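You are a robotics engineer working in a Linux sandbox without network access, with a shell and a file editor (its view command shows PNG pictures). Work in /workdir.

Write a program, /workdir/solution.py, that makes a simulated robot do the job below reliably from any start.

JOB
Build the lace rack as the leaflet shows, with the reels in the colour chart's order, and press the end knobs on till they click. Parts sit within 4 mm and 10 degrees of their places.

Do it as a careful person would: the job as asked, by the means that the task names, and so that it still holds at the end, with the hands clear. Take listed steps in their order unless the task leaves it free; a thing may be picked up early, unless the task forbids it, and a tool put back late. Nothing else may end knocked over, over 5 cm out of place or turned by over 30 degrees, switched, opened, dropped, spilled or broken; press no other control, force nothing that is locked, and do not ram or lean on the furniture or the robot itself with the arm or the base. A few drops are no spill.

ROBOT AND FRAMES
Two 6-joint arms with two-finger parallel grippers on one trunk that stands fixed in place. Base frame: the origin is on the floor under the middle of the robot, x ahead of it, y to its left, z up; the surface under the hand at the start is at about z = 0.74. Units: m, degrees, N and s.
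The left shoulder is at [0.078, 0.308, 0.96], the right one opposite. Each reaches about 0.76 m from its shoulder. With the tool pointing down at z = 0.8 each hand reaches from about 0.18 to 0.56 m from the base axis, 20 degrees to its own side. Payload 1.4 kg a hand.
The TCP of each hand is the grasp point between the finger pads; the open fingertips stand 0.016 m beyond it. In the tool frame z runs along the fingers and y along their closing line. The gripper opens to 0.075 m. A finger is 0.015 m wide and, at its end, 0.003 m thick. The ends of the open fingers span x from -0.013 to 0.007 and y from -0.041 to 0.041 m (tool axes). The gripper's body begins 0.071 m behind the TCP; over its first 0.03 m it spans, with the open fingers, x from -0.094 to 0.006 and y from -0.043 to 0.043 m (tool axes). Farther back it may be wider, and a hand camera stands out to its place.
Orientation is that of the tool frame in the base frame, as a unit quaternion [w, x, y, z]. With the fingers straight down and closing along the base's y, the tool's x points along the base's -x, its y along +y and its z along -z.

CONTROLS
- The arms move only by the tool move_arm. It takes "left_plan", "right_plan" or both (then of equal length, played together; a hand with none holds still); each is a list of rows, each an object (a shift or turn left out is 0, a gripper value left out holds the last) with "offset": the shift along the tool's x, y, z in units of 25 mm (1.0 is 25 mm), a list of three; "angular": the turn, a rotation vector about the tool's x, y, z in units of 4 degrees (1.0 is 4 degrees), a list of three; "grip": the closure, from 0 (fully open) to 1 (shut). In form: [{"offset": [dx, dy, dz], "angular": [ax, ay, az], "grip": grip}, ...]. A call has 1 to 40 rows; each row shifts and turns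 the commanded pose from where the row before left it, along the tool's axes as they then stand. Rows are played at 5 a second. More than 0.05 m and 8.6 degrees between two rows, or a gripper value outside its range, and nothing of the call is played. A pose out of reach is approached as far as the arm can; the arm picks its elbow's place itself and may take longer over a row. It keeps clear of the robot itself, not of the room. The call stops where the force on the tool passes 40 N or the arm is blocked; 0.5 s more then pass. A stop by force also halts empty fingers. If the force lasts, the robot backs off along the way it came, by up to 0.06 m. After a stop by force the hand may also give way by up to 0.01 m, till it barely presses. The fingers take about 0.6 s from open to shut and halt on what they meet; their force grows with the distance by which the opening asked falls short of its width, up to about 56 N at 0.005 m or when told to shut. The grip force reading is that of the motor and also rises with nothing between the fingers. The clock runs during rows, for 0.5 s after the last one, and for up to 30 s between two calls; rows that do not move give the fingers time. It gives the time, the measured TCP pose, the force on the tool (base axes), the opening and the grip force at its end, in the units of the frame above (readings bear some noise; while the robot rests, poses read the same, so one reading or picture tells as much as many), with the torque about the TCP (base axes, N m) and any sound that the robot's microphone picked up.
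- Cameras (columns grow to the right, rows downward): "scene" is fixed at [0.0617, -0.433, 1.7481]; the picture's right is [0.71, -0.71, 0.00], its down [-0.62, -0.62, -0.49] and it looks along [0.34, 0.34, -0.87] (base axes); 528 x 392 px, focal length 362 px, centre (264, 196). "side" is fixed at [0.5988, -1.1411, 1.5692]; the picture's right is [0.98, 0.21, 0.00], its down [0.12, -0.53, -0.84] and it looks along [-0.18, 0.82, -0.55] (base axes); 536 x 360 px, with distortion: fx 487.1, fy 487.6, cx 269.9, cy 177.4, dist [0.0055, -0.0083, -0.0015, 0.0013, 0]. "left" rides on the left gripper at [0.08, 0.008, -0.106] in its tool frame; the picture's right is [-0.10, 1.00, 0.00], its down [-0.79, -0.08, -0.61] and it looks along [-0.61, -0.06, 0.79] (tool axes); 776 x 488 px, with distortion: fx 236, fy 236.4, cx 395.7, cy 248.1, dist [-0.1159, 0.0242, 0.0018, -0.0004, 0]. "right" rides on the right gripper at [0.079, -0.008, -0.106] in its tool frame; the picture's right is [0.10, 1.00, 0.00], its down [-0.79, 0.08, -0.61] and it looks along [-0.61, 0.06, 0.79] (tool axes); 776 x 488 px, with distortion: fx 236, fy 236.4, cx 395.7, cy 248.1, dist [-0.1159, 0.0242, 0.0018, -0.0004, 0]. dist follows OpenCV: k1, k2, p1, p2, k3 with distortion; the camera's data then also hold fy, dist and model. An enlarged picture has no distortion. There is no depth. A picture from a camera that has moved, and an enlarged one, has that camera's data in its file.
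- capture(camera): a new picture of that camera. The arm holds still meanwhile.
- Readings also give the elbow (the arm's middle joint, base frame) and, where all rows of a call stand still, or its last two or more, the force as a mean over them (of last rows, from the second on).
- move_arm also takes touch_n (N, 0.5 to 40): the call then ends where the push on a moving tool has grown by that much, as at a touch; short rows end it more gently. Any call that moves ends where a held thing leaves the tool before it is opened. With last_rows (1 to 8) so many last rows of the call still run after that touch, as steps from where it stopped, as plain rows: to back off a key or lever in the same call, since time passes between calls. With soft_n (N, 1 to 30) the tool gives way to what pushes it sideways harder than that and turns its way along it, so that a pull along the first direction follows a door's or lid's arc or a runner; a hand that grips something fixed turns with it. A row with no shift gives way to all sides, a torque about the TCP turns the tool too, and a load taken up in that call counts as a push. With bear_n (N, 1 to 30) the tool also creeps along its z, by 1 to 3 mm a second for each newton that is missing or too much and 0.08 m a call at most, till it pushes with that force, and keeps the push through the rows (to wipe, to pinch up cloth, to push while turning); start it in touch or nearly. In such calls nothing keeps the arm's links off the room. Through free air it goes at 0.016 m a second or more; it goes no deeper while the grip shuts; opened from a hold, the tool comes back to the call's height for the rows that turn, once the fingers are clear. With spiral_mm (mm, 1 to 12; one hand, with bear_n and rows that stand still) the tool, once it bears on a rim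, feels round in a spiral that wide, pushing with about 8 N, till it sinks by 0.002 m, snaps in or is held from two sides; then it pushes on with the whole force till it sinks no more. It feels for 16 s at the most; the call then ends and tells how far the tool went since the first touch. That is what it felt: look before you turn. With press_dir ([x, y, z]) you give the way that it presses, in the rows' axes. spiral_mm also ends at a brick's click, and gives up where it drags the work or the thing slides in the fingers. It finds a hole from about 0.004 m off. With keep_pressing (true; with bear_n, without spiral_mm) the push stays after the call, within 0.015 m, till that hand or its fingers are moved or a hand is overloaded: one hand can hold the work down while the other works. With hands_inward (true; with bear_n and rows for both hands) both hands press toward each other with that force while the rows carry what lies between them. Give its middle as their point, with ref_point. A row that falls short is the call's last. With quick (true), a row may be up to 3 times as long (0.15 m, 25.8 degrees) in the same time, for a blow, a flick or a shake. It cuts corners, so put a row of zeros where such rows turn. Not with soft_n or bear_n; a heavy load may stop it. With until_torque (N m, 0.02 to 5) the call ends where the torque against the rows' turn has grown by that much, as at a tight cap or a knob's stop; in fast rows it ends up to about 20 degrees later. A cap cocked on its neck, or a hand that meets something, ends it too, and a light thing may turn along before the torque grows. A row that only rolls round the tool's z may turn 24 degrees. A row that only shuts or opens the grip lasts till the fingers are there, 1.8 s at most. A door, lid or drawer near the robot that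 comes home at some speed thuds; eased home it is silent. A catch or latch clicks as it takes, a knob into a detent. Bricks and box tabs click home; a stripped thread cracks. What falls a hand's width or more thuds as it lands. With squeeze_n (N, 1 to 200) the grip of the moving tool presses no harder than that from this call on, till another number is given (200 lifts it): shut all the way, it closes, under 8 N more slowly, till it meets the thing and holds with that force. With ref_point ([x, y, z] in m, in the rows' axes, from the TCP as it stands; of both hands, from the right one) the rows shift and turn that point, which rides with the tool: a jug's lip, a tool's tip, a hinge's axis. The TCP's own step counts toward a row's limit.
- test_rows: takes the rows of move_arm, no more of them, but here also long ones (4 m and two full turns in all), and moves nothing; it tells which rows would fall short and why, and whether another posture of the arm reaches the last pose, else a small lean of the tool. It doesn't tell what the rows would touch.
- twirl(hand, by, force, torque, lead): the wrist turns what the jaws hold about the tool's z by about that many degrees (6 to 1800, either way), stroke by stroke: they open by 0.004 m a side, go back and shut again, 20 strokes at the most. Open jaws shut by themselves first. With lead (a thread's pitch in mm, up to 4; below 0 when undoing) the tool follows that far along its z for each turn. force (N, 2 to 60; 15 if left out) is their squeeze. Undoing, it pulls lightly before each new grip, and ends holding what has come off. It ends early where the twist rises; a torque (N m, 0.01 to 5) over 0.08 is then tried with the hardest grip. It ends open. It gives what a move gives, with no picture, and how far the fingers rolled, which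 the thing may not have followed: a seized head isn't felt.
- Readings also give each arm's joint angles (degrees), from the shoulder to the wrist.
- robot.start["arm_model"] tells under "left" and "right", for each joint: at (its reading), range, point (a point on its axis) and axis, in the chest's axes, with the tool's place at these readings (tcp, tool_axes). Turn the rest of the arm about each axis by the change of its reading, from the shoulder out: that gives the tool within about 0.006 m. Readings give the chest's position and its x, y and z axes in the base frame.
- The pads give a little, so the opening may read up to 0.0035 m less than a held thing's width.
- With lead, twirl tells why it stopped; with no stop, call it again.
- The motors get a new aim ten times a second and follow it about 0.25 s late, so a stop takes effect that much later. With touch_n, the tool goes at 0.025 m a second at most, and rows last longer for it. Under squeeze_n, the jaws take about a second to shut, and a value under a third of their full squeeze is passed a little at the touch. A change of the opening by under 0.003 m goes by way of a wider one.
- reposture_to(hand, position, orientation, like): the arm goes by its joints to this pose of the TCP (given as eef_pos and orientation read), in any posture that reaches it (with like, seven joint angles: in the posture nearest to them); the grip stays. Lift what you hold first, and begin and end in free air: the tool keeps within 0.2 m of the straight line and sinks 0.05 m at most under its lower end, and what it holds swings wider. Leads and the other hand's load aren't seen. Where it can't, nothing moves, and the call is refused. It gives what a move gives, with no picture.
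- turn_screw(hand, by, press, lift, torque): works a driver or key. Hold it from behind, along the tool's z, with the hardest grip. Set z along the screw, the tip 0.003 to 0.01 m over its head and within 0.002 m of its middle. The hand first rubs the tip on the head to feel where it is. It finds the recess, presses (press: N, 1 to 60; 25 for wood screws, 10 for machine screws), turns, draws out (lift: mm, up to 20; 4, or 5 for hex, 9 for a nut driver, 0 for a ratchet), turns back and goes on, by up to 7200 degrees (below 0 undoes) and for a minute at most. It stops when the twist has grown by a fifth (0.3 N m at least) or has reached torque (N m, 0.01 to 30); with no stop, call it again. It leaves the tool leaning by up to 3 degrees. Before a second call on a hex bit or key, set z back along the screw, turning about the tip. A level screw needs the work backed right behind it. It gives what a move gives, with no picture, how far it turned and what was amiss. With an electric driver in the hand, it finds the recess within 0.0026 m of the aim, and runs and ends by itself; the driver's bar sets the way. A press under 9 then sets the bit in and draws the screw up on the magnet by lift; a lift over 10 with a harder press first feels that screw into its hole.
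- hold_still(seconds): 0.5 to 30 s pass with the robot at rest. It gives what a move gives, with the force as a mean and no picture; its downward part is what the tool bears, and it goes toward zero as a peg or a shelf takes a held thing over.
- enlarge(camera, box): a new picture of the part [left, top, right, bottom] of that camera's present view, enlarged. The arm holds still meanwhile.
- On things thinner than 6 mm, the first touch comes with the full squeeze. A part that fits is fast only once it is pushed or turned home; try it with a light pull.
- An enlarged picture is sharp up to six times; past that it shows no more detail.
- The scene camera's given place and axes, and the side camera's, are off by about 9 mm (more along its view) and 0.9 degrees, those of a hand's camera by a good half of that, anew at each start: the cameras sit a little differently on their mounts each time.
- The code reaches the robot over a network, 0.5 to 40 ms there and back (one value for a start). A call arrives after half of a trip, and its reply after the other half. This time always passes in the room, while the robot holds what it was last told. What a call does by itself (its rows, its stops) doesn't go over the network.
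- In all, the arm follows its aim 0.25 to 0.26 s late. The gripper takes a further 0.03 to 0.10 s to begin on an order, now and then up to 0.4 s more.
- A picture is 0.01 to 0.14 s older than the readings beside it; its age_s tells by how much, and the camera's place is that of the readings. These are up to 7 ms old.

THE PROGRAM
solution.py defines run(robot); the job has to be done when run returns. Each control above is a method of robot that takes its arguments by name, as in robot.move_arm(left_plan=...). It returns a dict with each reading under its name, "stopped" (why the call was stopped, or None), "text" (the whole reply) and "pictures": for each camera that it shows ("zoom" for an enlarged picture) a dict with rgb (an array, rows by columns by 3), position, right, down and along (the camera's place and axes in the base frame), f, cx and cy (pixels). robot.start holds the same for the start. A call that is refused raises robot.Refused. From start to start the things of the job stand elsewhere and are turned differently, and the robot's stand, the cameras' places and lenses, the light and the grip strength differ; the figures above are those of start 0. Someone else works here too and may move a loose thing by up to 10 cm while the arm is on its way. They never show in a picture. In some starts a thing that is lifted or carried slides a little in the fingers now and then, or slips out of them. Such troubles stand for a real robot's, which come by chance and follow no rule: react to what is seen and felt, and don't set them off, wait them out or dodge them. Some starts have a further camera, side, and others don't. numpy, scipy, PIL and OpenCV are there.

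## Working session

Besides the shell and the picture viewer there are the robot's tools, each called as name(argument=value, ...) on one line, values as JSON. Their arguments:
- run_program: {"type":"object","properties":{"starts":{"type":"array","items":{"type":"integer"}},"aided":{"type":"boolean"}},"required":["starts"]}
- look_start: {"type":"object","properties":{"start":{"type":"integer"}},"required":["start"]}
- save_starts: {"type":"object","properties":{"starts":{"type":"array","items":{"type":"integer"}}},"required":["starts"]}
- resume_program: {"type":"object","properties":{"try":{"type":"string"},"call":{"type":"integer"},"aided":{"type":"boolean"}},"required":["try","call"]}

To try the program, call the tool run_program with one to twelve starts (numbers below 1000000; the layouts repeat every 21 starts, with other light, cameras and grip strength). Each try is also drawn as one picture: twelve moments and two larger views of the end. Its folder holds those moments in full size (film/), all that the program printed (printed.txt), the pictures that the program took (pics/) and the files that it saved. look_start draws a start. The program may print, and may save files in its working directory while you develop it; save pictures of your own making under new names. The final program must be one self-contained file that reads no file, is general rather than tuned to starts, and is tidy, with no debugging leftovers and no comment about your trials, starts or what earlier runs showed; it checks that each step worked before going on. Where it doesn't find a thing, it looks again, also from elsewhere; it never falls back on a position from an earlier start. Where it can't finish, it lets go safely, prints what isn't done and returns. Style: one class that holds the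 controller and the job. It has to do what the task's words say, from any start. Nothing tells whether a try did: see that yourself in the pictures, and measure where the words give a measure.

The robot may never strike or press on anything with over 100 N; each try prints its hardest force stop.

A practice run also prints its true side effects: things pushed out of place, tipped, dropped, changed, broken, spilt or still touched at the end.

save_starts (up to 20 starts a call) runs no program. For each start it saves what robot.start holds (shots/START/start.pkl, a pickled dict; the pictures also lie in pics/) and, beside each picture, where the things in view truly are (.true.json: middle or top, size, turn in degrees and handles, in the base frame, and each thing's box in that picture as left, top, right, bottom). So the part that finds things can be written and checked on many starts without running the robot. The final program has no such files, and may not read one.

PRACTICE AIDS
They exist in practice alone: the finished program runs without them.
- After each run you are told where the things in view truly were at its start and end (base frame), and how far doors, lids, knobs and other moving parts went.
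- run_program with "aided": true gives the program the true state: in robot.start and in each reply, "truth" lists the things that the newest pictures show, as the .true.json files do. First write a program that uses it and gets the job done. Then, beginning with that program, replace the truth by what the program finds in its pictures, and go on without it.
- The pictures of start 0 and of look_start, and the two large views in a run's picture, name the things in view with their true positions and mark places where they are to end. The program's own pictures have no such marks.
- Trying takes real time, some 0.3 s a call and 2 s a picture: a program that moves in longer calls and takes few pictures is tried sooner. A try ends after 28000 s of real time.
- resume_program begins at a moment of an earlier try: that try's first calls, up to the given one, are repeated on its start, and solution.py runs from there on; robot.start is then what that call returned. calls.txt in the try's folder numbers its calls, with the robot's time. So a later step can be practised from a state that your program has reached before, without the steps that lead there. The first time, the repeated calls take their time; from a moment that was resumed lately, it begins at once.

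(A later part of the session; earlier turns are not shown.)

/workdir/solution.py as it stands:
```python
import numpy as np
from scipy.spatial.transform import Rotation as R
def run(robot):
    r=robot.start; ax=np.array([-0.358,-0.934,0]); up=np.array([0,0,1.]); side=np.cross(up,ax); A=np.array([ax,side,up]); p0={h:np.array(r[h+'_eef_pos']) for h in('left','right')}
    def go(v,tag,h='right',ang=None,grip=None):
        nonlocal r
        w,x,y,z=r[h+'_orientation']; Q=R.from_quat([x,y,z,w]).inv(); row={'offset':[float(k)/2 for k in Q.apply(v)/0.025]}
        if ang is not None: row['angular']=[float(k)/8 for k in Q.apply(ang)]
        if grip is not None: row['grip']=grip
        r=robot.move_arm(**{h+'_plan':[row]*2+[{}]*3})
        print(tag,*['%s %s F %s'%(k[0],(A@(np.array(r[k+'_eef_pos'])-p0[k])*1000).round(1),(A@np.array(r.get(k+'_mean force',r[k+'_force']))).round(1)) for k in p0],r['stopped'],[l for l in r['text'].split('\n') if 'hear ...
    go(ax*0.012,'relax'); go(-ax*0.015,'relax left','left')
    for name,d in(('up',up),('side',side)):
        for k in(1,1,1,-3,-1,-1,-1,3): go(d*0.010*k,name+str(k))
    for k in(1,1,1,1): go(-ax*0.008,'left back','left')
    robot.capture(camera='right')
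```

```bash
cd /workdir; cp dev/solution_030_final.py solution.py; wc -l solution.py dev/src/*.py; ls dev | head -100
```

```text
  1924 solution.py
   661 dev/src/10_geom.py
   263 dev/src/20_belief.py
   153 dev/src/30_motion.py
   274 dev/src/40_find.py
   632 dev/src/50_job.py
  3907 total
__pycache__
a.py
a1.py
a2.py
a3.py
a4.py
a5.py
a6.py
build.py
cal.py
cal2.py
cal3.py
cam.py
cand.py
d1.py
d2.py
d3.py
d4.py
d5.py
d6.py
d7.py
d8.py
dbg.py
e1.py
e2.py
ed.py
edge.py
f1.py
f2.py
f3.py
fall.py
faults.txt
final.py
job.py
job_prev.py
k1.py
kin.py
kin2.py
last.py
lastr.py
lib0.py
lib1.py
m1.py
m10.py
m11.py
m12.py
m13.py
m14.py
m15.py
m16.py
m17.py
m18.py
m2.py
m3.py
m4.py
m5.py
m6.py
m7.py
m8.py
m9.py
mock.py
mods.py
mont.py
p1.py
p2.py
p3.py
r1.py
r2.py
r3.py
rch.py
rch2.py
seq.py
solution_025_dev.py
solution_030_final.py
src
src_021
src_022
src_023
src_024
src_025
src_030
src_old
sv.py
sv2.py
sv3.py
sv4.py
t1.py
t2.py
z1.py
z2.py
z3.py
z4.py
z5.py
```

```bash
cd /workdir/dev; cat src/50_job.py | head -420
```

```text
    # ------------------------------------------------------------ taking and letting go

    def note(self, *words):
        pass

    def attempt(self, title, step, *arguments):
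        """Does a step and tells whether it worked. If not, it prints why."""
        try:
            step(*arguments)
        except (Trouble, self.robot.Refused) as trouble:
            print('%s: %s' % (title, trouble))
            self.note('TROUBLE', title, trouble)
            return False
        return True

    def ease(self, hand, tool, points, solids):
        """How comfortable a tool pose is: below 0 it is out of reach or hits something."""
        joints = self.joints_for(hand, tool)
        reach = free = leeway(joints) / 15
        if reach > -0.6:
            # The robot keeps off its own deck by its readings, not by where the hand truly is.
            as_read = distance(apply(forward(hand, joints)[0], points), SHAPES['deck'].solids).min() - 2 * MM
            free = min(room(hand, tool, points, solids), as_read) / (8 * MM)
        tried = sum(norm(gap(tool, stop) * [1, 1, 1, 0.3, 0.3, 0.3]) < 0.09 for stop in self.arms[hand].blocked)
        return min(reach, free, 1) * (1.2 + 0.15 * min(abs(reach), 2) - 0.4 * tool[2, 2]) - 0.4 * tried

    def best_turn(self, hand, name, frames, hold, width, touching=()):
        """The turn of a part in itself with which a hold is easiest at all these poses, and its ease."""
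        points, solids = finger_shape(width).skin, self.obstacles([name, *touching])
        eases = [min(self.ease(hand, frame @ turn @ hold, points, solids) for frame in frames) for turn in turns(name)]
        return turns(name)[int(np.argmax(eases))], max(eases)

    def best_hold(self, hand, name, options, frame=None):
        """The ease, tool pose and width of the first hold that is easy on a part, or else of the easiest."""
        frame, found = self.where(name) if frame is None else frame, []
        for hold, width in options:
            turn, ease = self.best_turn(hand, name, [frame, above(frame, 65 * MM)], hold, opening(width * MM))
            found.append((ease, turn @ hold, width * MM))
            if ease > 0.9:
                break
        return max(found, key=lambda each: each[0])

    def look_wider(self, hand, name):
        """Looks once more for a part that has not shown at its place, and else counts it as lost."""
        self.note('  LOOK WIDER', name)
        self.allow_shift(name)
        view = self.close_up(hand, [name], 30)
        if not self.measure(view, name, 0.5):
            self.lose(name)
        if name in REELS:
            self.check_colour(view, name)

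    def take(self, hand, name, grasp, width):
        """Comes down on a part, looking twice, and shuts the fingers on it."""
        self.grip(hand, opening(width))
        self.travel(hand, approach(self.where(name), grasp, 65 * MM))
        view = self.close_up(hand, [name])
        if name in RODS and self.head_shows_at_tip(name, self.where(name), [view]):
            self.lose(name)
        if not self.measure(view, name):
            if name in KNOBS + REELS:
                self.check_lie(view, name, [on_table((*self.where(name)[:2, 3], yaw * DEG)) @ rest
                                            for rest in rests(name) for yaw in range(0, 360, 20)])
            self.look_wider(hand, name)
        elif name in REELS:
            self.check_colour(view, name)
        self.line(hand, approach(self.where(name), grasp, 25 * MM))
        if not self.look(hand, [name]):
            self.look_wider(hand, name)
        self.line(hand, self.where(name) @ grasp, 8 * MM)
        self.settle(hand, self.where(name) @ grasp, within=2 * MM)
        self.note('at grasp', name, gap(self.where(name) @ grasp, self.where(hand)))
        if abs(self.grip(hand, 0) - width + MM) > 4.5 * MM:
            self.note('BAD WIDTH', self.arms[hand].width)
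            self.lose(name)

    def pick(self, hand, name, options=None):
        """Takes a part and lifts it."""
        arm = self.arms[hand]
        if name not in self.known:
            self.search(name)
        ease, grasp, width = self.best_hold(hand, name, options or holds(name))
        self.note('PICK', name, hand, ease)
        if ease < -0.5:
            self.known.discard(name)
            raise Trouble('the %s hand cannot get at the %s' % (hand, name))
        self.take(hand, name, grasp, width)
        arm.held, arm.origin = name, self.where(name)
        self.attach(name, hand, inv(grasp), np.array([1, 0, 1, 0, 1, 0]))
        self.loosen(name, spread((1, 0.5, 1), (1.5, 2.5, 1.5)), self.where(hand))
        self.line(hand, above(self.where(name), 45 * MM) @ self.where(hand, name), 10 * MM)
        self.check_hold(hand)

    def tool_for(self, hand, parent, local):
        """The tool pose that puts the held part at a pose in a parent's axes."""
        return self.where(parent) @ local @ self.where(hand, self.arms[hand].held)

    def turn_for(self, hand, parent, places, touching=()):
        """The turn of the held part in itself that is easiest for the arm at these places, and its ease."""
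        arm = self.arms[hand]
        frames = [self.where(parent) @ place for place in places]
        return self.best_turn(hand, arm.held, frames, self.where(hand, arm.held), arm.width, touching)

    def let_go(self, hand, parent, doubt, more=20 * MM):
        """Opens the fingers by so much, and leaves the held part to a parent."""
        arm = self.arms[hand]
        name, arm.held, arm.way_out = arm.held, None, None
        self.attach(name, parent)
        self.loosen(name, doubt)
        self.grip(hand, arm.width + more)

    def withdraw(self, hand, far=45 * MM):
        """Draws an empty hand back along its fingers."""
        if hand == 'left':
            self.steadied = None
        if self.arms[hand].shut:
            self.grip(hand, self.arms[hand].width + 20 * MM)
        self.line(hand, self.where(hand) @ pose(-far * Z))

    def set_down(self, hand, frame):
        """Puts what a hand holds down at this pose."""
        name = self.arms[hand].held
        turn = self.turn_for(hand, None, [frame, above(frame, 45 * MM)])[0]
        self.travel(hand, self.tool_for(hand, None, above(frame, 45 * MM) @ turn))
        self.look(hand, ['base', name])
        self.lead_to(hand, None, pose(-2 * MM * Z) @ frame @ turn, push=0)
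        self.line(hand, self.where(hand), push=0)
        self.let_go(hand, None, spread(1, 1))
        self.put(name, None, frame, spread((3, 3, 0.5), (0.2, 0.2, 2)), pose(frame[:3, 3]))
        self.line(hand, above(frame, 50 * MM) @ self.where(hand, name))
        if not self.look(hand, [name]):
            self.lose(name)

    def clear_hand(self, hand):
        """Takes a hand out of the work, and puts back what it holds."""
        arm = self.arms[hand]
        if arm.held and arm.width < 2 * MM:
            self.fallen[arm.held] = arm.origin
            self.known.discard(arm.held)
            self.let_go(hand, None, spread(0, 0))
        if arm.held:
            if arm.way_out is not None:
                self.line(hand, arm.way_out, 8 * MM, 0)
            self.set_down(hand, arm.origin)
        elif self.where(hand)[2, 3] < TABLE + 0.19:
            self.withdraw(hand)

    def clear_hands(self):
        """Clears both hands, and parks those that are empty."""
        for hand in ('right', 'left'):
            self.attempt('clearing the %s hand' % hand, self.clear_hand, hand)
            if not self.arms[hand].held:
                self.attempt('parking the %s hand' % hand, self.park, hand)

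    def confirm(self, name, names):
        """Looks at a part on the rack, from other sides if need be. Where it does not show, it counts as lost."""
        for side in (None, (30, 15), (70, 25), (-5, 25)):
            if side:
                self.note('  UNSEEN', name)
                self.watch('right', self.where(name)[:3, 3], *side, 0.26)
            if name in self.look('right', names):
                return
        self.lose(name)

    def miss(self, name, parent, local, point=(0, 0, 0)):
        """How far a point of a part is from where the pose local would put it, in the parent's axes."""
        return apply(self.where(name, parent), np.array(point)) - apply(local, np.array(point))

    def lead_to(self, hand, parent, local, pace=8 * MM, push=None):
        """Moves the held part straight to a pose in a parent's axes."""
        tool = self.tool_for(hand, parent, local)
        if leeway(self.joints_for(hand, tool)) < -4:
            raise Trouble('the %s hand cannot bring the %s to its place' % (hand, self.arms[hand].held))
        self.line(hand, tool, pace, push)

    def bring(self, hand, parent, local):
        """Carries the held part to a pose before its place, which is also its way out of there."""
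        self.travel(hand, self.tool_for(hand, parent, local))
        self.arms[hand].way_out = self.where(hand)

    def line_up(self, hand, parent, local, point, across, within):
        """Corrects until the held part's leading point is in line."""
        for _ in range(4):
            self.lead_to(hand, parent, local)
            miss = self.miss(self.arms[hand].held, parent, local, point)
            self.note('  line up', miss / MM)
            if norm(miss * across) < within:
                break

    def circle(self, hand, parent, local, radii):
        """Leads the held part once round a pose for each radius in mm, across the parent's x axis."""
        tools = [self.tool_for(hand, parent, pose(radius * MM * np.array([0, np.cos(angle), np.sin(angle)])) @ local)
                 for radius in radii for angle in np.arange(10) * np.pi / 5]
        self.play(hand, [self.joints_for(hand, tool) for tool in tools], 0)

    def feel_in(self, hand, parent, at, depth, point=(0, 0, 0)):
        """Pushes the held part lightly to a depth in mm, and tells whether it gets there.

        Where it meets a rim instead, it feels round on that in ever wider circles.
        """
        name, found, short = self.arms[hand].held, np.zeros(3), 0
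        for radius in (0, 3, 4.5, 6, 7.5, 9):
            if radius:
                self.circle(hand, parent, at(depth - short + 6), [radius])
                found = self.miss(name, parent, at(0), point) * (Y + Z)
            self.lead_to(hand, parent, pose(found) @ at(depth), 4 * MM, 0)
            short = abs(self.miss(name, parent, at(depth), point)[0]) / MM
            self.note('by joints', depth, radius, found / MM, self.miss(name, parent, at(0), point) / MM)
            if short < 5:
                self.local[name] = self.local[name] @ pose(-found @ at(0)[:3, :3])
                return True
        return False

    # ------------------------------------------------------------ making room

    def move_knob(self, name, wish, way=None):
        """Stands a knob near a wished place: clear of the base's way, or else where it can be taken for pressing."""
        hand = max(SIDE, key=lambda hand: self.best_hold(hand, name, holds(name))[0])
        self.park(OTHER[hand])
        self.pick(hand, name)
        places = lattice(np.arange(max(self.edge / MM + 25, 260), 540, 15), np.arange(-300, 560, 15), [TABLE / MM])
        best = 0, None
        if way is not None:
            places = places[[room_round_base(way, place[None]).min() > 40 * MM for place in places]]
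        with self.foreseeing(way):
            places = places[distance(places + 3 * MM * Z, self.solids([name])) > 30 * MM]
            for place in places[np.argsort(norm(places[:, :2] - wish, axis=1))[:60]]:
                frame = pose(place) @ rests(name)[0]
                ease = self.turn_for(hand, None, [frame, pose(45 * MM * Z) @ frame])[1]
                if way is None and ease > best[0]:
                    ease = min(ease, self.best_hold('right', name, PRESSING_HOLDS, frame)[0])
                best = max(best, (ease, frame), key=lambda each: each[0])
                if ease > 0.9:
                    break
        if best[1] is None:
            raise Trouble('there is no room for the %s' % name)
        self.note('knob to', best[1][:2, 3] / MM, best[0])
        self.set_down(hand, best[1])
        self.park(hand)

    def is_in_the_way(self, knob, way):
        """Whether the base would hit a knob, or else the finished rack would keep the hands from it."""
        def ease():
            return max(self.best_hold(hand, knob, holds(knob))[0] for hand in SIDE)

        if knob not in self.known or len(way) > 1:
            return room_round_base(way, self.outline([knob])).min() < 12 * MM
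        with self.foreseeing(way):
            later = ease()
        self.note('later', knob, later)
        return later < 0.5 and ease() > later + 0.2

    def drag_base(self, way):
        """Slides the base along a way as far as one grip on its wall allows, bearing a part of its weight."""
        def span(option):
            free = np.array([leeway(self.joints_for(option[0], on_table(spot) @ option[1])) for spot in way] + [0])
            count = int(np.argmax(free < 8))
            return count + free[:count].min(initial=20) / 21

        def left_to(spot):
            move = spot - spot_of(self.where('base'))
            return np.r_[move[:2], ((move[2] + np.pi) % (2 * np.pi) - np.pi) * radius]

        hand, hold, width = max(((hand, *hold) for hold in holds('base') for hand in SIDE), key=span)
        count, radius, drag = int(span((hand, hold))), 0.11, 6
        if count < 2:
            raise Trouble('the base is out of reach')
        self.note('DRAG', hand, count, len(way))
        self.park(OTHER[hand])
        self.take(hand, 'base', hold, width * MM)
        self.attach('base', hand, inv(hold), np.array([1, 0, 1, 0, 1, 0]))
        try:
            for spot in [*way[2:count - 1:2], way[count - 1], way[count - 1]]:
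                move = left_to(spot)
                if norm(move) < 6 * MM:
                    continue
                force = drag * unit(move) * [1, 1, 0] + 13 * Z
                lever = apply(self.where('base'), -10 * MM * X) - self.where(hand)[:3, 3]
                push = np.r_[force, np.cross(lever, force) + drag * unit(move)[2] * radius * Z]
                self.line(hand, on_table(spot) @ self.where(hand, 'base'), 6 * MM, push)
                drag = np.clip(drag + 120 * left_to(spot) @ unit(move), 1, 15)
                self.note('  dragged', move / MM, left_to(spot) / MM, float(drag), gap(on_table(spot_of(self.where('base'))), self.where('base')), self.robot.last.get(hand + '_force'), self.arms[hand].width, self.arms[hand].joints / DEG)
                if self.arms[hand].width > (width + 4) * MM or self.where('base')[2, 3] > TABLE + 11 * MM:
                    break
            self.line(hand, on_table(spot_of(self.where('base'))) @ self.where(hand, 'base'), 3 * MM, 0)
            self.note('  eased', self.arms[hand].joints / DEG, (inverse(hand, self.arms[hand].command) - self.arms[hand].joints) / DEG)
        finally:
            self.put('base', None, on_table(spot_of(self.where('base'))), spread((8, 8, 0.5), (0.2, 0.2, 4)))
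        self.withdraw(hand, 90 * MM)
        self.check_base(hand)

    def check_base(self, hand):
        self.watch(hand, self.where('base')[:3, 3], -30 * SIDE[hand], 15, 0.36)
        if not self.look(hand, ['base']):
            self.lose('base')
        self.true('base')

    # ------------------------------------------------------------ the steps

    def place_base(self):
        """Brings the base to where both hands can work on it."""
        for _ in range(15):
            if 'base' not in self.known:
                self.search('base')
            way = plan_slide(spot_of(self.where('base')), self.outline(['upright', *CRADLES, *RODS, *REELS]),
                             self.outline(KNOBS), self.edge)
            self.note('WAY', len(way), way[0] * [1000, 1000, 1 / DEG], way[-1] * [1000, 1000, 1 / DEG])
            blocking = next((knob for knob in KNOBS if self.is_in_the_way(knob, way)), None)
            if blocking:
                self.move_knob(blocking, self.where(blocking)[:2, 3], way)
            elif len(way) > 1:
                self.drag_base(way)
            else:
                return
        raise Trouble('the base does not get to its place')

    def seat_upright(self):
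        """Sets the low end's corner into the slot, draws it against the slot's end and lowers the rest."""
        def at(along, height, lean):
            return pose((SLOT, along * MM, WALL + height * MM)) @ spin(X, lean)

        home, both = pose((SLOT, 0, PLATE)), ['base', 'upright']
        self.place_base()
        self.park('right')
        self.pick('left', 'upright')
        self.watch('right', apply(self.where('base'), home[:3, 3] + 20 * MM * Z), 70, 45, 0.36)
        if not self.look('right', ['base']):
            self.lose('base')
        self.bring('left', 'base', at(5, 30, 3))
        for _ in range(4):
            self.check_hold('left')
            for height in (16, 9.5):
                for hand in ('right', 'left'):
                    self.look(hand, both)
                self.line_up('left', 'base', at(5, height, 3), -0.1125 * Y, X, 0.8 * MM if height < 10 else 4 * MM)
            for step in (at(5, -2, 3), at(-6, -2, 3), at(-6, -9, -0.5), at(-2, -24, 0)):
                self.lead_to('left', 'base', step, 5 * MM, 0)
            self.loosen('upright', spread(2, 3), self.where('left'))
            if self.look('right', both) == both and self.miss('upright', 'base', home)[2] < 5 * MM:
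                break
            self.note('MISSED SLOT', gap(home, self.where('upright', 'base')))
            self.lead_to('left', 'base', at(5, 22, 3))
        else:
            raise Trouble('the upright does not go into the slot')
        self.lead_to('left', 'base', home, push=-15 * Z)
        self.line('left', self.where('left'), push=0)
        self.let_go('left', 'base', spread(1, 1))
        self.put('upright', 'base', home, spread(0.4, 0.3))
        self.line('left', pose(80 * MM * Z) @ self.where('left'))
        self.confirm('upright', both)
        self.true('upright')

    def rock_upright(self):
        """Notes that the upright may lean otherwise in its slot than before."""
        self.loosen('upright', spread((0.3, 0.2, 0.1), (0.1, 1, 0.1)))

    def hang_rod(self, level, depth, sag=0):
        """Notes that a rod lies this deep in its hole, where it has some play."""
        hole = pose(HOLES[level])
        self.put(RODS[level], 'upright', hole @ spin(Y, sag) @ pose((depth - BOARD_HALF - ROD_HALF) * X),
                 spread((2.5, 0.3, 0.4), (0.1, 1.5, 1.5)), self.where('upright') @ hole)

    def hang_reels(self, level, count, short):
        """Notes that so many reels hang on a rod, the last one so many mm short of its place."""
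        for i, reel in enumerate(CHART[level][:count]):
            depth = 85 - 18 * i - short * (i == count - 1)
            place = pose((ROD_HALF + REEL_HALF - depth * MM, 0, -1.2 * MM))
            self.put(reel, RODS[level], place, spread((3, 0.7, 0.7), 3))

    def take_head(self, rod, tilt):
        """Grips the head of a rod in the upright from behind, with the fingers clear of the board."""
        corner = 6 * np.cos(tilt * DEG) + 16 * np.sin(tilt * DEG)
        hold = downward(np.array([-51.5 - corner, 0, 4]) * MM, 180, -tilt)
        self.grip('left', 40 * MM)
        turn = self.best_turn('left', rod, [self.where(rod)], hold, 40 * MM, ['upright'])[0]
        grasp, near = turn @ hold, self.where(rod) @ turn @ pose((-12 * MM, 0, 12 * MM)) @ hold
        if norm(gap(self.where('left'), near)[:3]) > 0.1 or abs(self.where('left', rod)[1, 3]) > 20 * MM:
            self.travel('left', self.where(rod) @ pose((-35 * MM, 0, 35 * MM)) @ grasp)
        self.line('left', near)
        self.rock_upright()
        seen = rod in self.look('left', ['upright', rod])
        if not seen:
            self.note('UNSEEN HEAD', rod)
            cover = self.cover.copy()
            self.loosen(rod, 15 * MM * np.eye(6)[0])
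            seen = self.measure(self.close_up('left', [rod], 30), rod, 0.55)
            if not seen:
                self.cover = cover
        self.line('left', self.where(rod) @ grasp, 8 * MM)
        self.settle('left', self.where(rod) @ grasp)
        self.note('head', gap(self.where(rod) @ grasp, self.where('left')))
        if abs(self.grip('left', 0) - 19 * MM) > 4 * MM:
            self.note('BAD WIDTH', self.arms['left'].width)
            if not seen and self.where(rod, 'upright')[0, 3] < 0:
                self.lose(rod)
            raise Trouble('the fingers missed the head of the %s' % rod)

    def steady(self, rod):
        """Has the left hand hold a rod by its head, so that it is not pushed out."""
        if self.steadied != rod:
            if self.steadied:
                self.withdraw('left')
            self.take_head(rod, 55)
            self.steadied = rod

    def start_rod(self, level):
        """Takes a rod by its shaft and starts it in its hole."""
        def at(depth):
            return pose(HOLES[level] + (depth * MM - BOARD_HALF - ROD_HALF) * X) @ turn

        rod, tip, turn = RODS[level], ROD_HALF * X, np.eye(4)
        self.pick('left', rod)
        turn = self.turn_for('left', 'upright', [at(-40), at(38)])[0]
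        self.watch('right', apply(self.where('upright'), HOLES[level] - 0.04 * X), 50, 30, 0.36)
        self.bring('left', 'upright', at(-60))
        for _ in range(4):
            self.check_hold('left')
            self.look('left', ['upright', 'base'])
            self.note('tip', self.miss(rod, 'upright', at(0), tip) / MM)
```

```bash
cd /workdir/dev; sed -n 420,640p src/50_job.py
```

```text
            self.note('tip', self.miss(rod, 'upright', at(0), tip) / MM)
            self.look('right', ['upright', 'base'])
            self.look('right', [rod])
            self.note('tip', self.miss(rod, 'upright', at(0), tip) / MM)
            self.lead_to('left', 'upright', at(-12))
            self.look('left', ['upright', 'base'])
            self.note('tip', self.miss(rod, 'upright', at(0), tip) / MM)
            self.line_up('left', 'upright', at(-4), tip, Y + Z, 1.2 * MM)
            if all(self.feel_in('left', 'upright', at, depth, tip) for depth in (20, 38)):
                break
            self.note('MISSED HOLE')
            self.lead_to('left', 'upright', at(-12), push=0)
            self.lead_to('left', 'upright', at(-60))
            self.loosen(rod, spread((1.5, 0.5, 2), (0, 2, 0.5)), self.where('left'))
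            self.rock_upright()
        else:
            raise Trouble('the %s does not go into its hole' % rod)
        depth = self.miss(rod, 'upright', at(0))[0]
        self.let_go('left', 'upright', spread(1, 1), 34 * MM)
        self.hang_rod(level, depth, -3)

    def push_home(self, level, ways):
        """Pushes a rod, held by its head, through these depths in mm and home, lets go and looks."""
        def at(depth):
            return pose(HOLES[level] + (depth * MM - BOARD_HALF - ROD_HALF) * X)

        rod = RODS[level]
        hold = self.where('left', rod)
        try:
            for depth, push in [(depth, 0) for depth in ways] + [(115, 1), (114, 2.5), (114, 0)]:
                self.line('left', self.where('upright') @ at(depth) @ hold, 8 * MM, push * self.where('upright')[:3, 0])
                self.note('pushed', depth, gap(at(depth) @ hold, self.where('left', 'upright')), self.robot.last.get('left_force'))
        finally:
            self.hang_rod(level, min((self.where('left', 'upright') @ inv(hold))[0, 3] - at(0)[0, 3], 114 * MM))
        self.withdraw('left')
        self.rock_upright()
        self.look('left', ['upright', rod])
        if self.miss(rod, 'upright', at(114))[0] < -3.2 * MM:
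            raise Trouble('the %s is not home' % rod)
        self.note('home', gap(at(114), self.where(rod, 'upright')))
        self.true(rod)

    def fit_rod(self, level):
        """Starts a rod in its hole, takes it again by its head and pushes it home."""
        rod = RODS[level]
        if self.parent[rod] != 'upright' or rod not in self.known:
            self.start_rod(level)
        self.take_head(rod, 35)
        self.push_home(level, [(self.where(rod, 'upright')[0, 3] + BOARD_HALF + ROD_HALF) / MM + 2, 110])

    def thread_reel(self, level, count):
        """Threads a reel on a rod, as far as the fingers allow; they push the reel before it home."""
        def at(depth):
            return pose((ROD_HALF + REEL_HALF - depth * MM) * X) @ turn

        rod, name, turn, depth = RODS[level], CHART[level][count], np.eye(4), 85 - 18 * count - 8
        self.pick('right', name)
        turn = self.turn_for('right', rod, [at(-25), at(depth)], ['upright', rod, *CHART[level]])[0]
        self.bring('right', rod, at(-25))
        self.steady(rod)
        for _ in range(3):
            self.check_hold('right')
            self.rock_upright()
            self.loosen(rod, spread((1, 0, 0), (0, 1, 0.7)), self.where('upright') @ pose(HOLES[level]))
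            self.look('right', ['upright', rod])
            self.note('bore', self.miss(name, rod, at(0)) / MM)
            self.lead_to('right', rod, at(-12))
            for hand in SIDE:
                self.look(hand, [rod, name])
                self.note('bore', hand, self.miss(name, rod, at(0)) / MM)
            self.line_up('right', rod, at(-4), (0, 0, 0), Y + Z, 1.2 * MM)
            if self.feel_in('right', rod, at, 22):
                break
            self.note('MISSED ROD')
            self.lead_to('right', rod, at(-25), push=0)
        else:
            raise Trouble('the %s reel does not go on its rod' % name)
        self.lead_to('right', rod, at(depth), 8 * MM, 0)
        self.note('by joints', self.miss(name, rod, at(depth)) / MM)
        self.let_go('right', rod, spread(2, 3), 7.5 * MM)
        self.withdraw('right', 35 * MM)
        self.hang_reels(level, count + 1, 8)
        self.rock_upright()
        self.confirm(name, ['upright', *CHART[level][count::-1], rod])
        self.note('  on rod', np.array([self.where(reel, 'upright')[0, 3] for reel in CHART[level][:count + 1]]) / MM, self.where(rod, 'upright')[0, 3] / MM)

    def press_knob(self, level):
        """Starts a knob on a rod and presses it on till it snaps, against the other hand on the rod's head."""
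        def at(depth, up=0):
            return pose((ROD_HALF + KNOB_HALF - depth * MM, 0, up * MM)) @ spin(Z, 180) @ turn

        def squeeze(force, rows):
            self.send(**{hand: self.rows_along(hand, [joints[hand]] * rows, force * SIDE[hand] * along)
                         for hand in SIDE})

        rod, name, last, turn = RODS[level], KNOBS[level], CHART[level][-1], np.eye(4)
        if self.steadied:
            self.withdraw('left')
        self.park('left')
        if name not in self.known:
            self.search(name)
        if self.best_hold('right', name, PRESSING_HOLDS)[0] < 0.6:
            self.move_knob(name, apply(self.where('base'), np.array([0.135, -0.08, 0]))[:2])
        self.pick('right', name, PRESSING_HOLDS)
        turn = self.turn_for('right', rod, [at(-45, 26), at(-30), at(13)], [rod, last])[0]
        self.bring('right', rod, at(-45, 26))
        self.steady(rod)
        self.arms['right'].way_out = self.tool_for('right', rod, at(-35))
        for attempt in range(4):
            self.lead_to('right', rod, at(-20, 26))
            self.check_hold('right')
            self.rock_upright()
            self.loosen(rod, spread((1, 0, 0), (0, 1, 0.7)), self.where('upright') @ pose(HOLES[level]))
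            self.look('left', ['upright', rod, name, last])
            self.look('right', ['upright', 'base', last, rod])
            self.look('right', [last, rod, name], apply(self.where(rod), hoops([65], 38)))
            self.note('knob', self.miss(name, rod, at(0)) / MM, gap(at(-20, 26), self.where(name, rod)))
            self.lead_to('right', rod, at(-10))
            self.look('right', ['upright', name, last])
            self.note('knob', self.miss(name, rod, at(0)) / MM)
            self.line_up('right', rod, at(-4), KNOB_HALF * X, Y + Z, 1 * MM)
            self.heard = ''
            if attempt:
                self.lead_to('right', rod, at(9), 4 * MM, 0)
                self.circle('right', rod, at(9), (2, 3.5, 5, 6.5))
            self.lead_to('right', rod, at(13), 4 * MM, 0)
            self.note('by joints', self.miss(name, rod, at(0)) / MM)
            joints = {'left': self.arms['left'].joints,
                      'right': self.joints_for('right', self.tool_for('right', rod, at(13)))}
            along = self.where(rod)[:3, 0]
            for force in (3, 6, 9, 13)[:attempt + 3]:
                if 'snap' not in self.heard and 'click' not in self.heard:
                    squeeze(force, 4)
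                    self.note('press', force, self.miss(name, rod, at(0)) / MM, self.where('left', rod)[:3, 3] / MM)
            squeeze(0, 8)
            if 'snap' in self.heard or 'click' in self.heard:
                break
            self.note('NO SNAP')
            self.lead_to('right', rod, at(-20), 5 * MM, 0)
        else:
            raise Trouble('the %s does not snap on' % name)
        self.let_go('right', rod, spread(2, 2))
        self.put(name, rod, at(10), spread((2, 0.5, 0.5), 1))
        self.hang_reels(level, 4, 0)
        self.withdraw('right', 40 * MM)

    def finish_rod(self, level):
        """Pushes a rod home again, since its knob has pressed it back, and looks at the knob."""
        self.steady(RODS[level])
        self.push_home(level, [])
        self.watch('right', apply(self.where(RODS[level]), ROD_HALF * X), 30, 15, 0.2)
        self.confirm(KNOBS[level], ['upright', KNOBS[level], CHART[level][-1]])
        self.note('knob at', self.where(KNOBS[level], 'upright')[:3, 3] / MM, self.where(KNOBS[level], RODS[level])[:3, 3] / MM)

    def straighten(self):
        """Rocks the upright back with a fingertip on its top, so that its foot slides to the slot's front wall.

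        With its foot there it stands straight under the weight of the reels.
        """
        def on_top(lean):
            return self.where('base') @ pose((SLOT, 0, PLATE + 10 * MM)) @ spin(Y, lean) @ pose(-10 * MM * Z) @ touch

        self.park('right')
        self.grip('left', 0)
        touches = [downward((8 * MM, 75 * MM, 168 * MM), yaw, tilt) @ pose((-3 * MM, 0, -16 * MM))
                   for yaw in (0, 30, 60, 90) for tilt in (10, 25, 40)]
        touch = max(touches, key=lambda each: self.ease('left', self.where('upright') @ each, self.skin('left'),
                                                        self.obstacles(['upright', *CHART[2]])))
        for attempt in range(4):
            self.watch('left', apply(self.where('upright'), 60 * MM * Z), -30, 20, 0.36)
            self.rock_upright()
            if len(self.look('left', ['base', 'upright'])) < 2:
                raise Trouble('the rack does not show')
            lean = gap(pose((SLOT, 0, PLATE)), self.where('upright', 'base'))[4] / DEG
            self.note('lean', lean)
            self.true('upright')
            if lean < 1.2 + 0.2 * attempt or attempt == 3:
                return
            self.travel('left', pose(30 * MM * Z) @ on_top(lean))
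            self.look('left', ['upright'])
            back, force = -self.where('base')[:3, 0], 11 + 2 * attempt
            for to, push in ((lean, 0), (lean, -force * Z), (-3, force * (0.6 * back - Z))):
                self.line('left', on_top(to), 3 * MM, push)
                self.note('  rocked', to, (self.where('left', 'base') - inv(self.where('base')) @ on_top(to))[:3, 3] / MM, self.robot.last.get('left_force'))
            self.line('left', pose(-5 * MM * back) @ self.where('left'), 2 * MM, -force * Z)
            self.note('  rocked', to, (self.where('left', 'base') - inv(self.where('base')) @ on_top(to))[:3, 3] / MM, self.robot.last.get('left_force'))
            self.line('left', self.where('left'), push=0)
            self.note('  rocked', to, (self.where('left', 'base') - inv(self.where('base')) @ on_top(to))[:3, 3] / MM, self.robot.last.get('left_force'))
            self.line('left', pose(40 * MM * Z) @ self.where('left'))
            self.put('upright', 'base', pose((SLOT, 0, PLATE)), spread(0.5, (0.2, 1, 0.3)))

    def build(self):
        """Does the leaflet's steps in their order, and tries each again where it fails."""
        steps = [('finding the parts', self.survey), ('the upright', self.seat_upright)]
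        steps += [('the ' + rod, self.fit_rod, level) for level, rod in enumerate(RODS)]
        steps += [('the %s reel' % reel, self.thread_reel, *divmod(i, 4)) for i, reel in enumerate(REELS)]
        for level, knob in enumerate(KNOBS):
            steps += [('the ' + knob, self.press_knob, level), ('checking the ' + knob, self.finish_rod, level)]
        steps += [('setting the upright straight', self.straighten)]
        failures = 0
        while steps and failures < 8:
            self.note('STEP', steps[0][0])
            if self.attempt(*steps[0]):
                steps, failures = steps[1:], 0
            else:
                failures += 1
                self.clear_hands()
        self.clear_hands()
        print('Not done: ' + ', '.join(step[0] for step in steps) if steps else 'The lace rack is built.')


def run(robot):
    LaceRack(robot).build()
```

```bash
cd /workdir/dev; cat src/40_find.py
```

```text
    # ------------------------------------------------------------ finding

    def sweep(self, hand, aside=0):
        """Pictures of the hand's side of the table. The first time, the fingers show how the camera sits."""
        arm, side, views, fingers = self.arms[hand], SIDE[hand], [], []
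        self.grip(hand, OPEN)
        window = self.window(hand, apply(self.where(hand), finger_shape(OPEN).edges[:, :3]), 25)
        for x, y, yaw, tilt in ((0.29, 0.4, 5, 10), (0.43, 0.34, 65, 5), (0.3, 0.06, -10, 10), (0.41, 0.17, -65, 5)):
            self.travel(hand, downward((x, (y + 0.1 * aside) * side, 1.01), (yaw - 25 * aside) * side, tilt))
            views.append(self.picture(hand))
            if arm.table is None:
                fingers.append(self.picture(hand, window))
        if arm.table is None:
            fingers[-1].rgb = np.max([view.rgb for view in fingers], 0)
            self.measure(fingers[-1], hand)
            points = lattice(np.arange(250, 560, 10), np.arange(-500, 600, 10), [TABLE / MM])
            seen = np.vstack([self.tints_at(view, points) for view in views])
            arm.table = np.median(seen[seen[:, 2] > np.percentile(seen[:, 2], 60)], 0)
        self.park(hand)
        return views

    def watch(self, hand, point, yaw, tilt, away):
        """Points a hand's camera at a point from this far away, leaning more if the arm is too short."""
        camera = self.arms[hand].mount[:3, 3] + away * spin(Y, -18)[:3, 2]
        tools = [downward(point, yaw, tilt + more) @ pose(-camera) for more in (0, 6, 12, 18)]
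        solids = np.vstack([self.obstacles([self.arms[hand].held]), self.hand_solids(OTHER[hand])]) - [0, 0, 0, 10 * MM]
        points = self.skin(hand)
        self.travel(hand, max(tools, key=lambda tool: min(self.ease(hand, tool, points, solids), 1)))

    def look_round(self, place):
        """Pictures of a place on the table from three sides."""
        hand, views = 'left' if place[1] > 0 else 'right', []
        self.grip(hand, OPEN)
        out = np.array(place[:2]) - (0.06, 0.3 * SIDE[hand])
        tilt = max(np.interp(place[0], (0.2, 0.32), (-25, 5)), np.interp(norm(out), (0.33, 0.45), (-25, 5)))
        for turn in np.interp(norm(out), (0.52, 0.63), (50, 20)) * np.array([-1, 0, 1]):
            self.watch(hand, (place[0], place[1], TABLE), np.arctan2(out[1], out[0]) / DEG + turn, tilt, 0.36)
            views.append(self.picture(hand))
        self.park(hand)
        return views

    def camera_of(self, view):
        return self.tool_at(view.hand, view.joints) @ self.where((view.hand, 'camera'), view.hand)

    def tints_at(self, view, points):
        pixels = np.rint(project(view, apply(inv(self.camera_of(view)), points))).astype(int)
        return tints(view.rgb[pixels[:, 1], pixels[:, 0]][pixels[:, 0] > 0])

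    @contextmanager
    def back_at(self, view):
        """Takes the estimate of an arm back to the moment of a picture."""
        arm = self.arms[view.hand]
        joints, width, arm.width = arm.joints, arm.width, view.width
        self.take_joints(view.hand, view.joints)
        yield
        self.take_joints(view.hand, joints)
        arm.width = width

    def prepare(self, view, blanked):
        """Gives a picture its colours, and blanks the fingers and these parts."""
        view.camera, view.tints = self.camera_of(view), tints(view.rgb) - self.arms[view.hand].table
        fingers = finger_shape(view.width).skin
        fingers = fingers[fingers[:, 0] < 10 * MM]
        bodies = [apply(self.where(view.hand, (view.hand, 'camera')), half) for half in
                  (fingers[fingers[:, 1] > 0], fingers[fingers[:, 1] < 0], fingers[fingers[:, 2] < -0.05])]
        bodies += [apply(inv(view.camera) @ self.where(name), SHAPES[name].edges[:, :3]) for name in blanked]
        free = np.ones(view.rgb.shape[:2], np.uint8)
        for body in bodies:
            pixels = project(view, body)
            if (pixels[:, 0] > 0).sum() > 2:
                cv2.fillConvexPoly(free, cv2.convexHull(pixels[pixels[:, 0] > 0].astype(np.int32)), 0)
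        view.free = free > 0

    def try_spot(self, name, frame, first, views, keep=False):
        """How well a part's edges fit two pictures near this pose. Only with keep are the fits taken."""
        saved = self.state.copy(), self.cover.copy(), dict(self.parent), dict(self.local), set(self.known)
        level, supports = pose(frame[:3, 3]), []
        self.put(name, None, frame, spread((7, 7, 3 if name in REELS + RODS else 0.5), (0.2, 0.2, 5)), level)
        if name in self.fallen:
            self.loosen(name, spread((0, 0, 5), 8), level)
        for view in sorted(views, key=lambda view: (view is not first, norm(view.camera[:3, 3] - frame[:3, 3]))):
            with self.back_at(view):
                fit = self.match(view, name)
                if view is first:
                    self.loosen(name, spread((40, 40, 0), (0, 0, 8)), level)
                if fit and fit.count > len(SHAPES[name].edges) / 8:
                    supports.append(fit.support)
                    if fit.support > 0.45:
                        self.accept(fit)
            if len(supports) == 2:
                break
        fitted = self.where(name)
        if not keep:
            self.state, self.cover, self.parent, self.local, self.known = saved
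        return np.mean((supports + [0.45, 0.45])[:2]), fitted

    def head_shows_at_tip(self, name, frame, views):
        """Where the broad brass of a head shows, if at the wrong end of a rod or the rod tray at this pose."""
        best = 0.42, None
        for x in np.arange(-90, 91, 5):
            for middle in CRADLES.get(name, [0]):
                points = apply(frame, middle + lattice(x + np.arange(-7, 8, 2), np.arange(-12, 13, 2), [0]))
                seen = np.vstack([self.tints_at(view, points) - self.arms[view.hand].table for view in views])
                share = np.sum(seen[:, 1] < (TINTS['brass'][1] + TINTS['oak'][1]) / 2) / max(len(seen), len(points))
                best = max(best, (share, x * MM if x > 20 else None), key=lambda each: each[0])
        return best[1]

    def take_spot(self, name, frame, first, views):
        """Notes that a part lies near this pose, or end for end where the pictures show that."""
        frame = self.try_spot(name, frame, first, views, True)[1]
        head = name in RODS + ['rod tray'] and self.head_shows_at_tip(name, frame, views)
        if head:
            pivot = apply(frame, np.mean(CRADLES.get(name, [0]), 0) + (head - ROD_HALF + HEAD / 2) / 2 * X)
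            self.try_spot(name, pose(pivot) @ spin(Z, 180) @ pose(-pivot) @ frame, first, views, True)

    def find(self, names, views, upset=False):
        """Searches pictures for parts of one kind, which may have been upset. Tells whether all were found.

        Places that look only a little like such a part are kept as hints. A part that has slipped from the fingers
        may lean on something, or be back where it was taken from.
        """
        name, missing, seen, ranked = names[0], list(names), [], []
        enough = 1.85 if name in {*KNOBS, *REELS, *self.fallen} else 1.55
        self.known, self.hints = self.known - set(names), []
        beneath = {'deck', 'base', *CRADLES} if name in {*REELS, *RODS, *self.fallen} else {'deck'}
        for view in views:
            self.prepare(view, self.known - beneath)
            if name in self.fallen:
                seen.append((0.7, self.fallen[name], view))
            for way, rest in enumerate(rests(name)[:None if upset else 1]):
                seen += [(score - 0.2 * way * (name in KNOBS), on_table(spot) @ rest, view)
                         for score, spot in likely_spots(name, rest, view, 2 + 2 * len(names), self.rng) if score > 0.2]
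        seen.sort(key=lambda each: -each[0])
        for score, frame, view in seen[:(24 if name in self.fallen else 12) * len(names)]:
            support, fitted = self.try_spot(name, frame, view, views)
            ranked.append((score + 2 * support, fitted, frame, view))
        for merit, fitted, frame, view in sorted(ranked, key=lambda each: -each[0]):
            self.note('  candidate', name, merit, spot_of(fitted) * [1000, 1000, 1 / DEG])
            points = apply(fitted, SHAPES[name].skin) + 4 * MM * Z
            far = min(norm(fitted[:2, 3] - (0.06, 0.3 * side)) for side in (1, -1)) > 0.64
            if far or np.percentile(distance(points, self.solids(beneath)), 20) < 3 * MM:
                continue
            if missing and merit > enough:
                self.take_spot(missing.pop(0), frame, view, views)
            elif merit > enough - 0.4:
                self.hints.append(fitted[:3, 3])
        return not missing

    def colour_of(self, frame, views):
        """The colour of the lace on a reel at this pose, from the two nearest pictures that show it."""
        seen = []
        for view in sorted(views, key=lambda view: norm(self.camera_of(view)[:3, 3] - frame[:3, 3])):
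            eye = apply(inv(frame), self.camera_of(view)[:3, 3])
            lace = hoops((-2.5, 0, 2.5), 27.6, 36)
            points = apply(frame, lace[(unit(eye - lace) * lace * (Y + Z)).sum(1) > 0.4 * 27.6 * MM])
            points = points[points[:, 2] > frame[2, 3] + 10 * MM]
            fingers = moved(finger_shape(view.width).solids, self.tool_at(view.hand, view.joints)) - [0, 0, 0, 4 * MM]
            points = points[~hidden(points, self.camera_of(view)[:3, 3], fingers)]
            seen.append(self.tints_at(view, points) - self.arms[view.hand].table)
        seen = [some for some in seen if len(some) > 8][:2]
        return np.median(np.vstack(seen), 0) if seen else None

    def unlikeness(self, frame, views):
        """How unlike each of the chart's colours a reel at this pose is; all the same where it does not show."""
        colour = self.colour_of(frame, views)
        if colour is None:
            return np.zeros(len(REELS))
        return norm((colour - [TINTS[reel] for reel in REELS]) * [1, 1, 0.4], axis=1)

    def check_colour(self, view, reel):
        """Makes sure that the reel in a close picture has the colour that is wanted, and else notes which it is."""
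        unlike = self.unlikeness(self.where(reel), [view])
        other = REELS[np.argmin(unlike)]
        if unlike[REELS.index(reel)] > unlike.min() + 0.1:
            self.note('WRONG COLOUR', unlike * 100)
            if self.parent[other] in RODS:
                self.lose(reel)
            places = [(self.parent[each], self.where(each, self.parent[each])) for each in (other, reel)]
            for each, place in zip((reel, other), places):
                self.put(each, *place, spread((2, 1, 1), (0.1, 1, 2)))
            raise Trouble('the reel that seemed %s is %s' % (reel, other))

    def fill_trays(self, views):
        """Tells the reels in their tray apart, and notes the rods in theirs."""
        tray = self.where('reel tray')
        unlike = np.array([self.unlikeness(tray @ pose(cradle), views) for cradle in CRADLES['reel tray']])
        for slot, reel in zip(*linear_sum_assignment(unlike)):
            self.put(REELS[reel], 'reel tray', pose(CRADLES['reel tray'][slot]), spread((2, 1, 1), (0.1, 1, 2)))
            self.note('  reel', REELS[reel], unlike[slot, reel], np.sort(unlike[slot])[:2] * 100)
        for rod, cradle in zip(RODS, CRADLES['rod tray']):
            self.put(rod, 'rod tray', pose(cradle), spread((2, 1.5, 1), (0.1, 0.5, 1.5)))

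    def find_edge(self, views):
        """The x at which the table begins in front of the robot."""
        xs, shares = np.arange(160, 340, 5), []
        for x in xs:
            line = lattice([x], np.arange(-300, 400, 10), [TABLE / MM])
            seen = np.vstack([self.tints_at(view, line) - self.arms[view.hand].table for view in views])
            shares.append(np.mean((norm(seen[:, :2], axis=1) < 0.05) & (np.abs(seen[:, 2]) < 0.35)))
        return xs[np.argmax(np.array(shares) >= 0.85 * max(shares))] * MM

    def survey(self):
        """Finds the large parts, the robot's own deck, the trays and those knobs that can be seen."""
        for hand in SIDE:
            self.park(hand)
        views = {hand: self.sweep(hand) for hand in SIDE}
        if not self.find(['base'], views['left'][2:]):
            self.search('base')
        for view in views['right'][::-1] + views['left'][:2]:
            with self.back_at(view):
                self.measure(view, 'base', 0.6)
        for view in views['left'][3], views['right'][3], views['left'][2], views['right'][2]:
            with self.back_at(view):
                fit = self.match(view, 'deck')
                if fit and fit.support > 0.5 and fit.surprise < 3:
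                    self.accept(fit)
        self.note('deck', apply(self.where('deck'), np.array([0.161, 0, 0.858])) / MM)
        self.edge = self.find_edge(views['left'] + views['right'])
        self.note('edge', self.edge)
        for name, hand in (('upright', 'left'), ('reel tray', 'right'), ('rod tray', 'left')):
            if not self.find([name], views[hand]):
                views[hand] = self.search(name)
        self.fill_trays(views['left'] + views['right'])
        self.find(KNOBS, views['left'] + views['right'][2:])
        for knob in KNOBS:
            with suppress(Trouble):
                if knob not in self.known:
                    self.search(knob)

    def search(self, name):
        """Seeks a part round its last place, then over the whole table. Returns the pictures that show it."""
        self.clear_hands()
        seen = []
        if name in self.parent:
            views = self.look_round(self.where(name)[:3, 3])
            tray = self.parent[name]
            if tray in CRADLES and self.follow_tray(tray, views):
                self.known.add(name)
                return views
            if self.find([name], views, upset=True):
                return views
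        for aside in (0, 1):
            for hand in sorted(SIDE, reverse='reel' in name or name in REELS):
                views = self.sweep(hand, aside)
                if self.find([name], views, upset=True):
                    return views
                for hint in self.hints[:6]:
                    if all(norm(hint - place) > 0.04 for place in seen):
                        seen.append(hint)
                        views = self.look_round(hint)
                        if self.find([name], views, upset=True):
                            return views
        raise Trouble('the %s is nowhere to be seen' % name)

    def follow_tray(self, tray, views):
        """Finds a tray again, and tells whether it has been moved with what lies in it."""
        before, known = self.where(tray), set(self.known)
        self.known -= {name for name in known if self.parent[name] == tray}
        found = self.find([tray], views)
        self.known = known
        if found and tray == 'reel tray' and self.where(tray)[:3, 0] @ before[:3, 0] < 0:
            self.put(tray, None, self.where(tray) @ spin(Z, 180), spread((4, 4, 0.5), (0.2, 0.2, 2)))
        return found and norm(gap(before, self.where(tray)) * [1, 1, 1, 0, 0, 0.1]) > 12 * MM

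    def check_lie(self, view, name, others):
        """Makes sure, from a close picture, that a part does not lie in one of these other poses."""
        view.camera = self.camera_of(view)
        tried = [self.try_spot(name, frame, view, [view]) for frame in [self.where(name), *others]]
        support, fitted = max(tried, key=lambda each: each[0])
        self.note('  lies', tried[0][0], support)
        if support > max(tried[0][0], 0.52):
            self.put(name, None, fitted, spread((3, 3, 1), (0.2, 0.2, 2)), pose(fitted[:3, 3]))
            raise Trouble('the %s lies otherwise than it seemed' % name)
```

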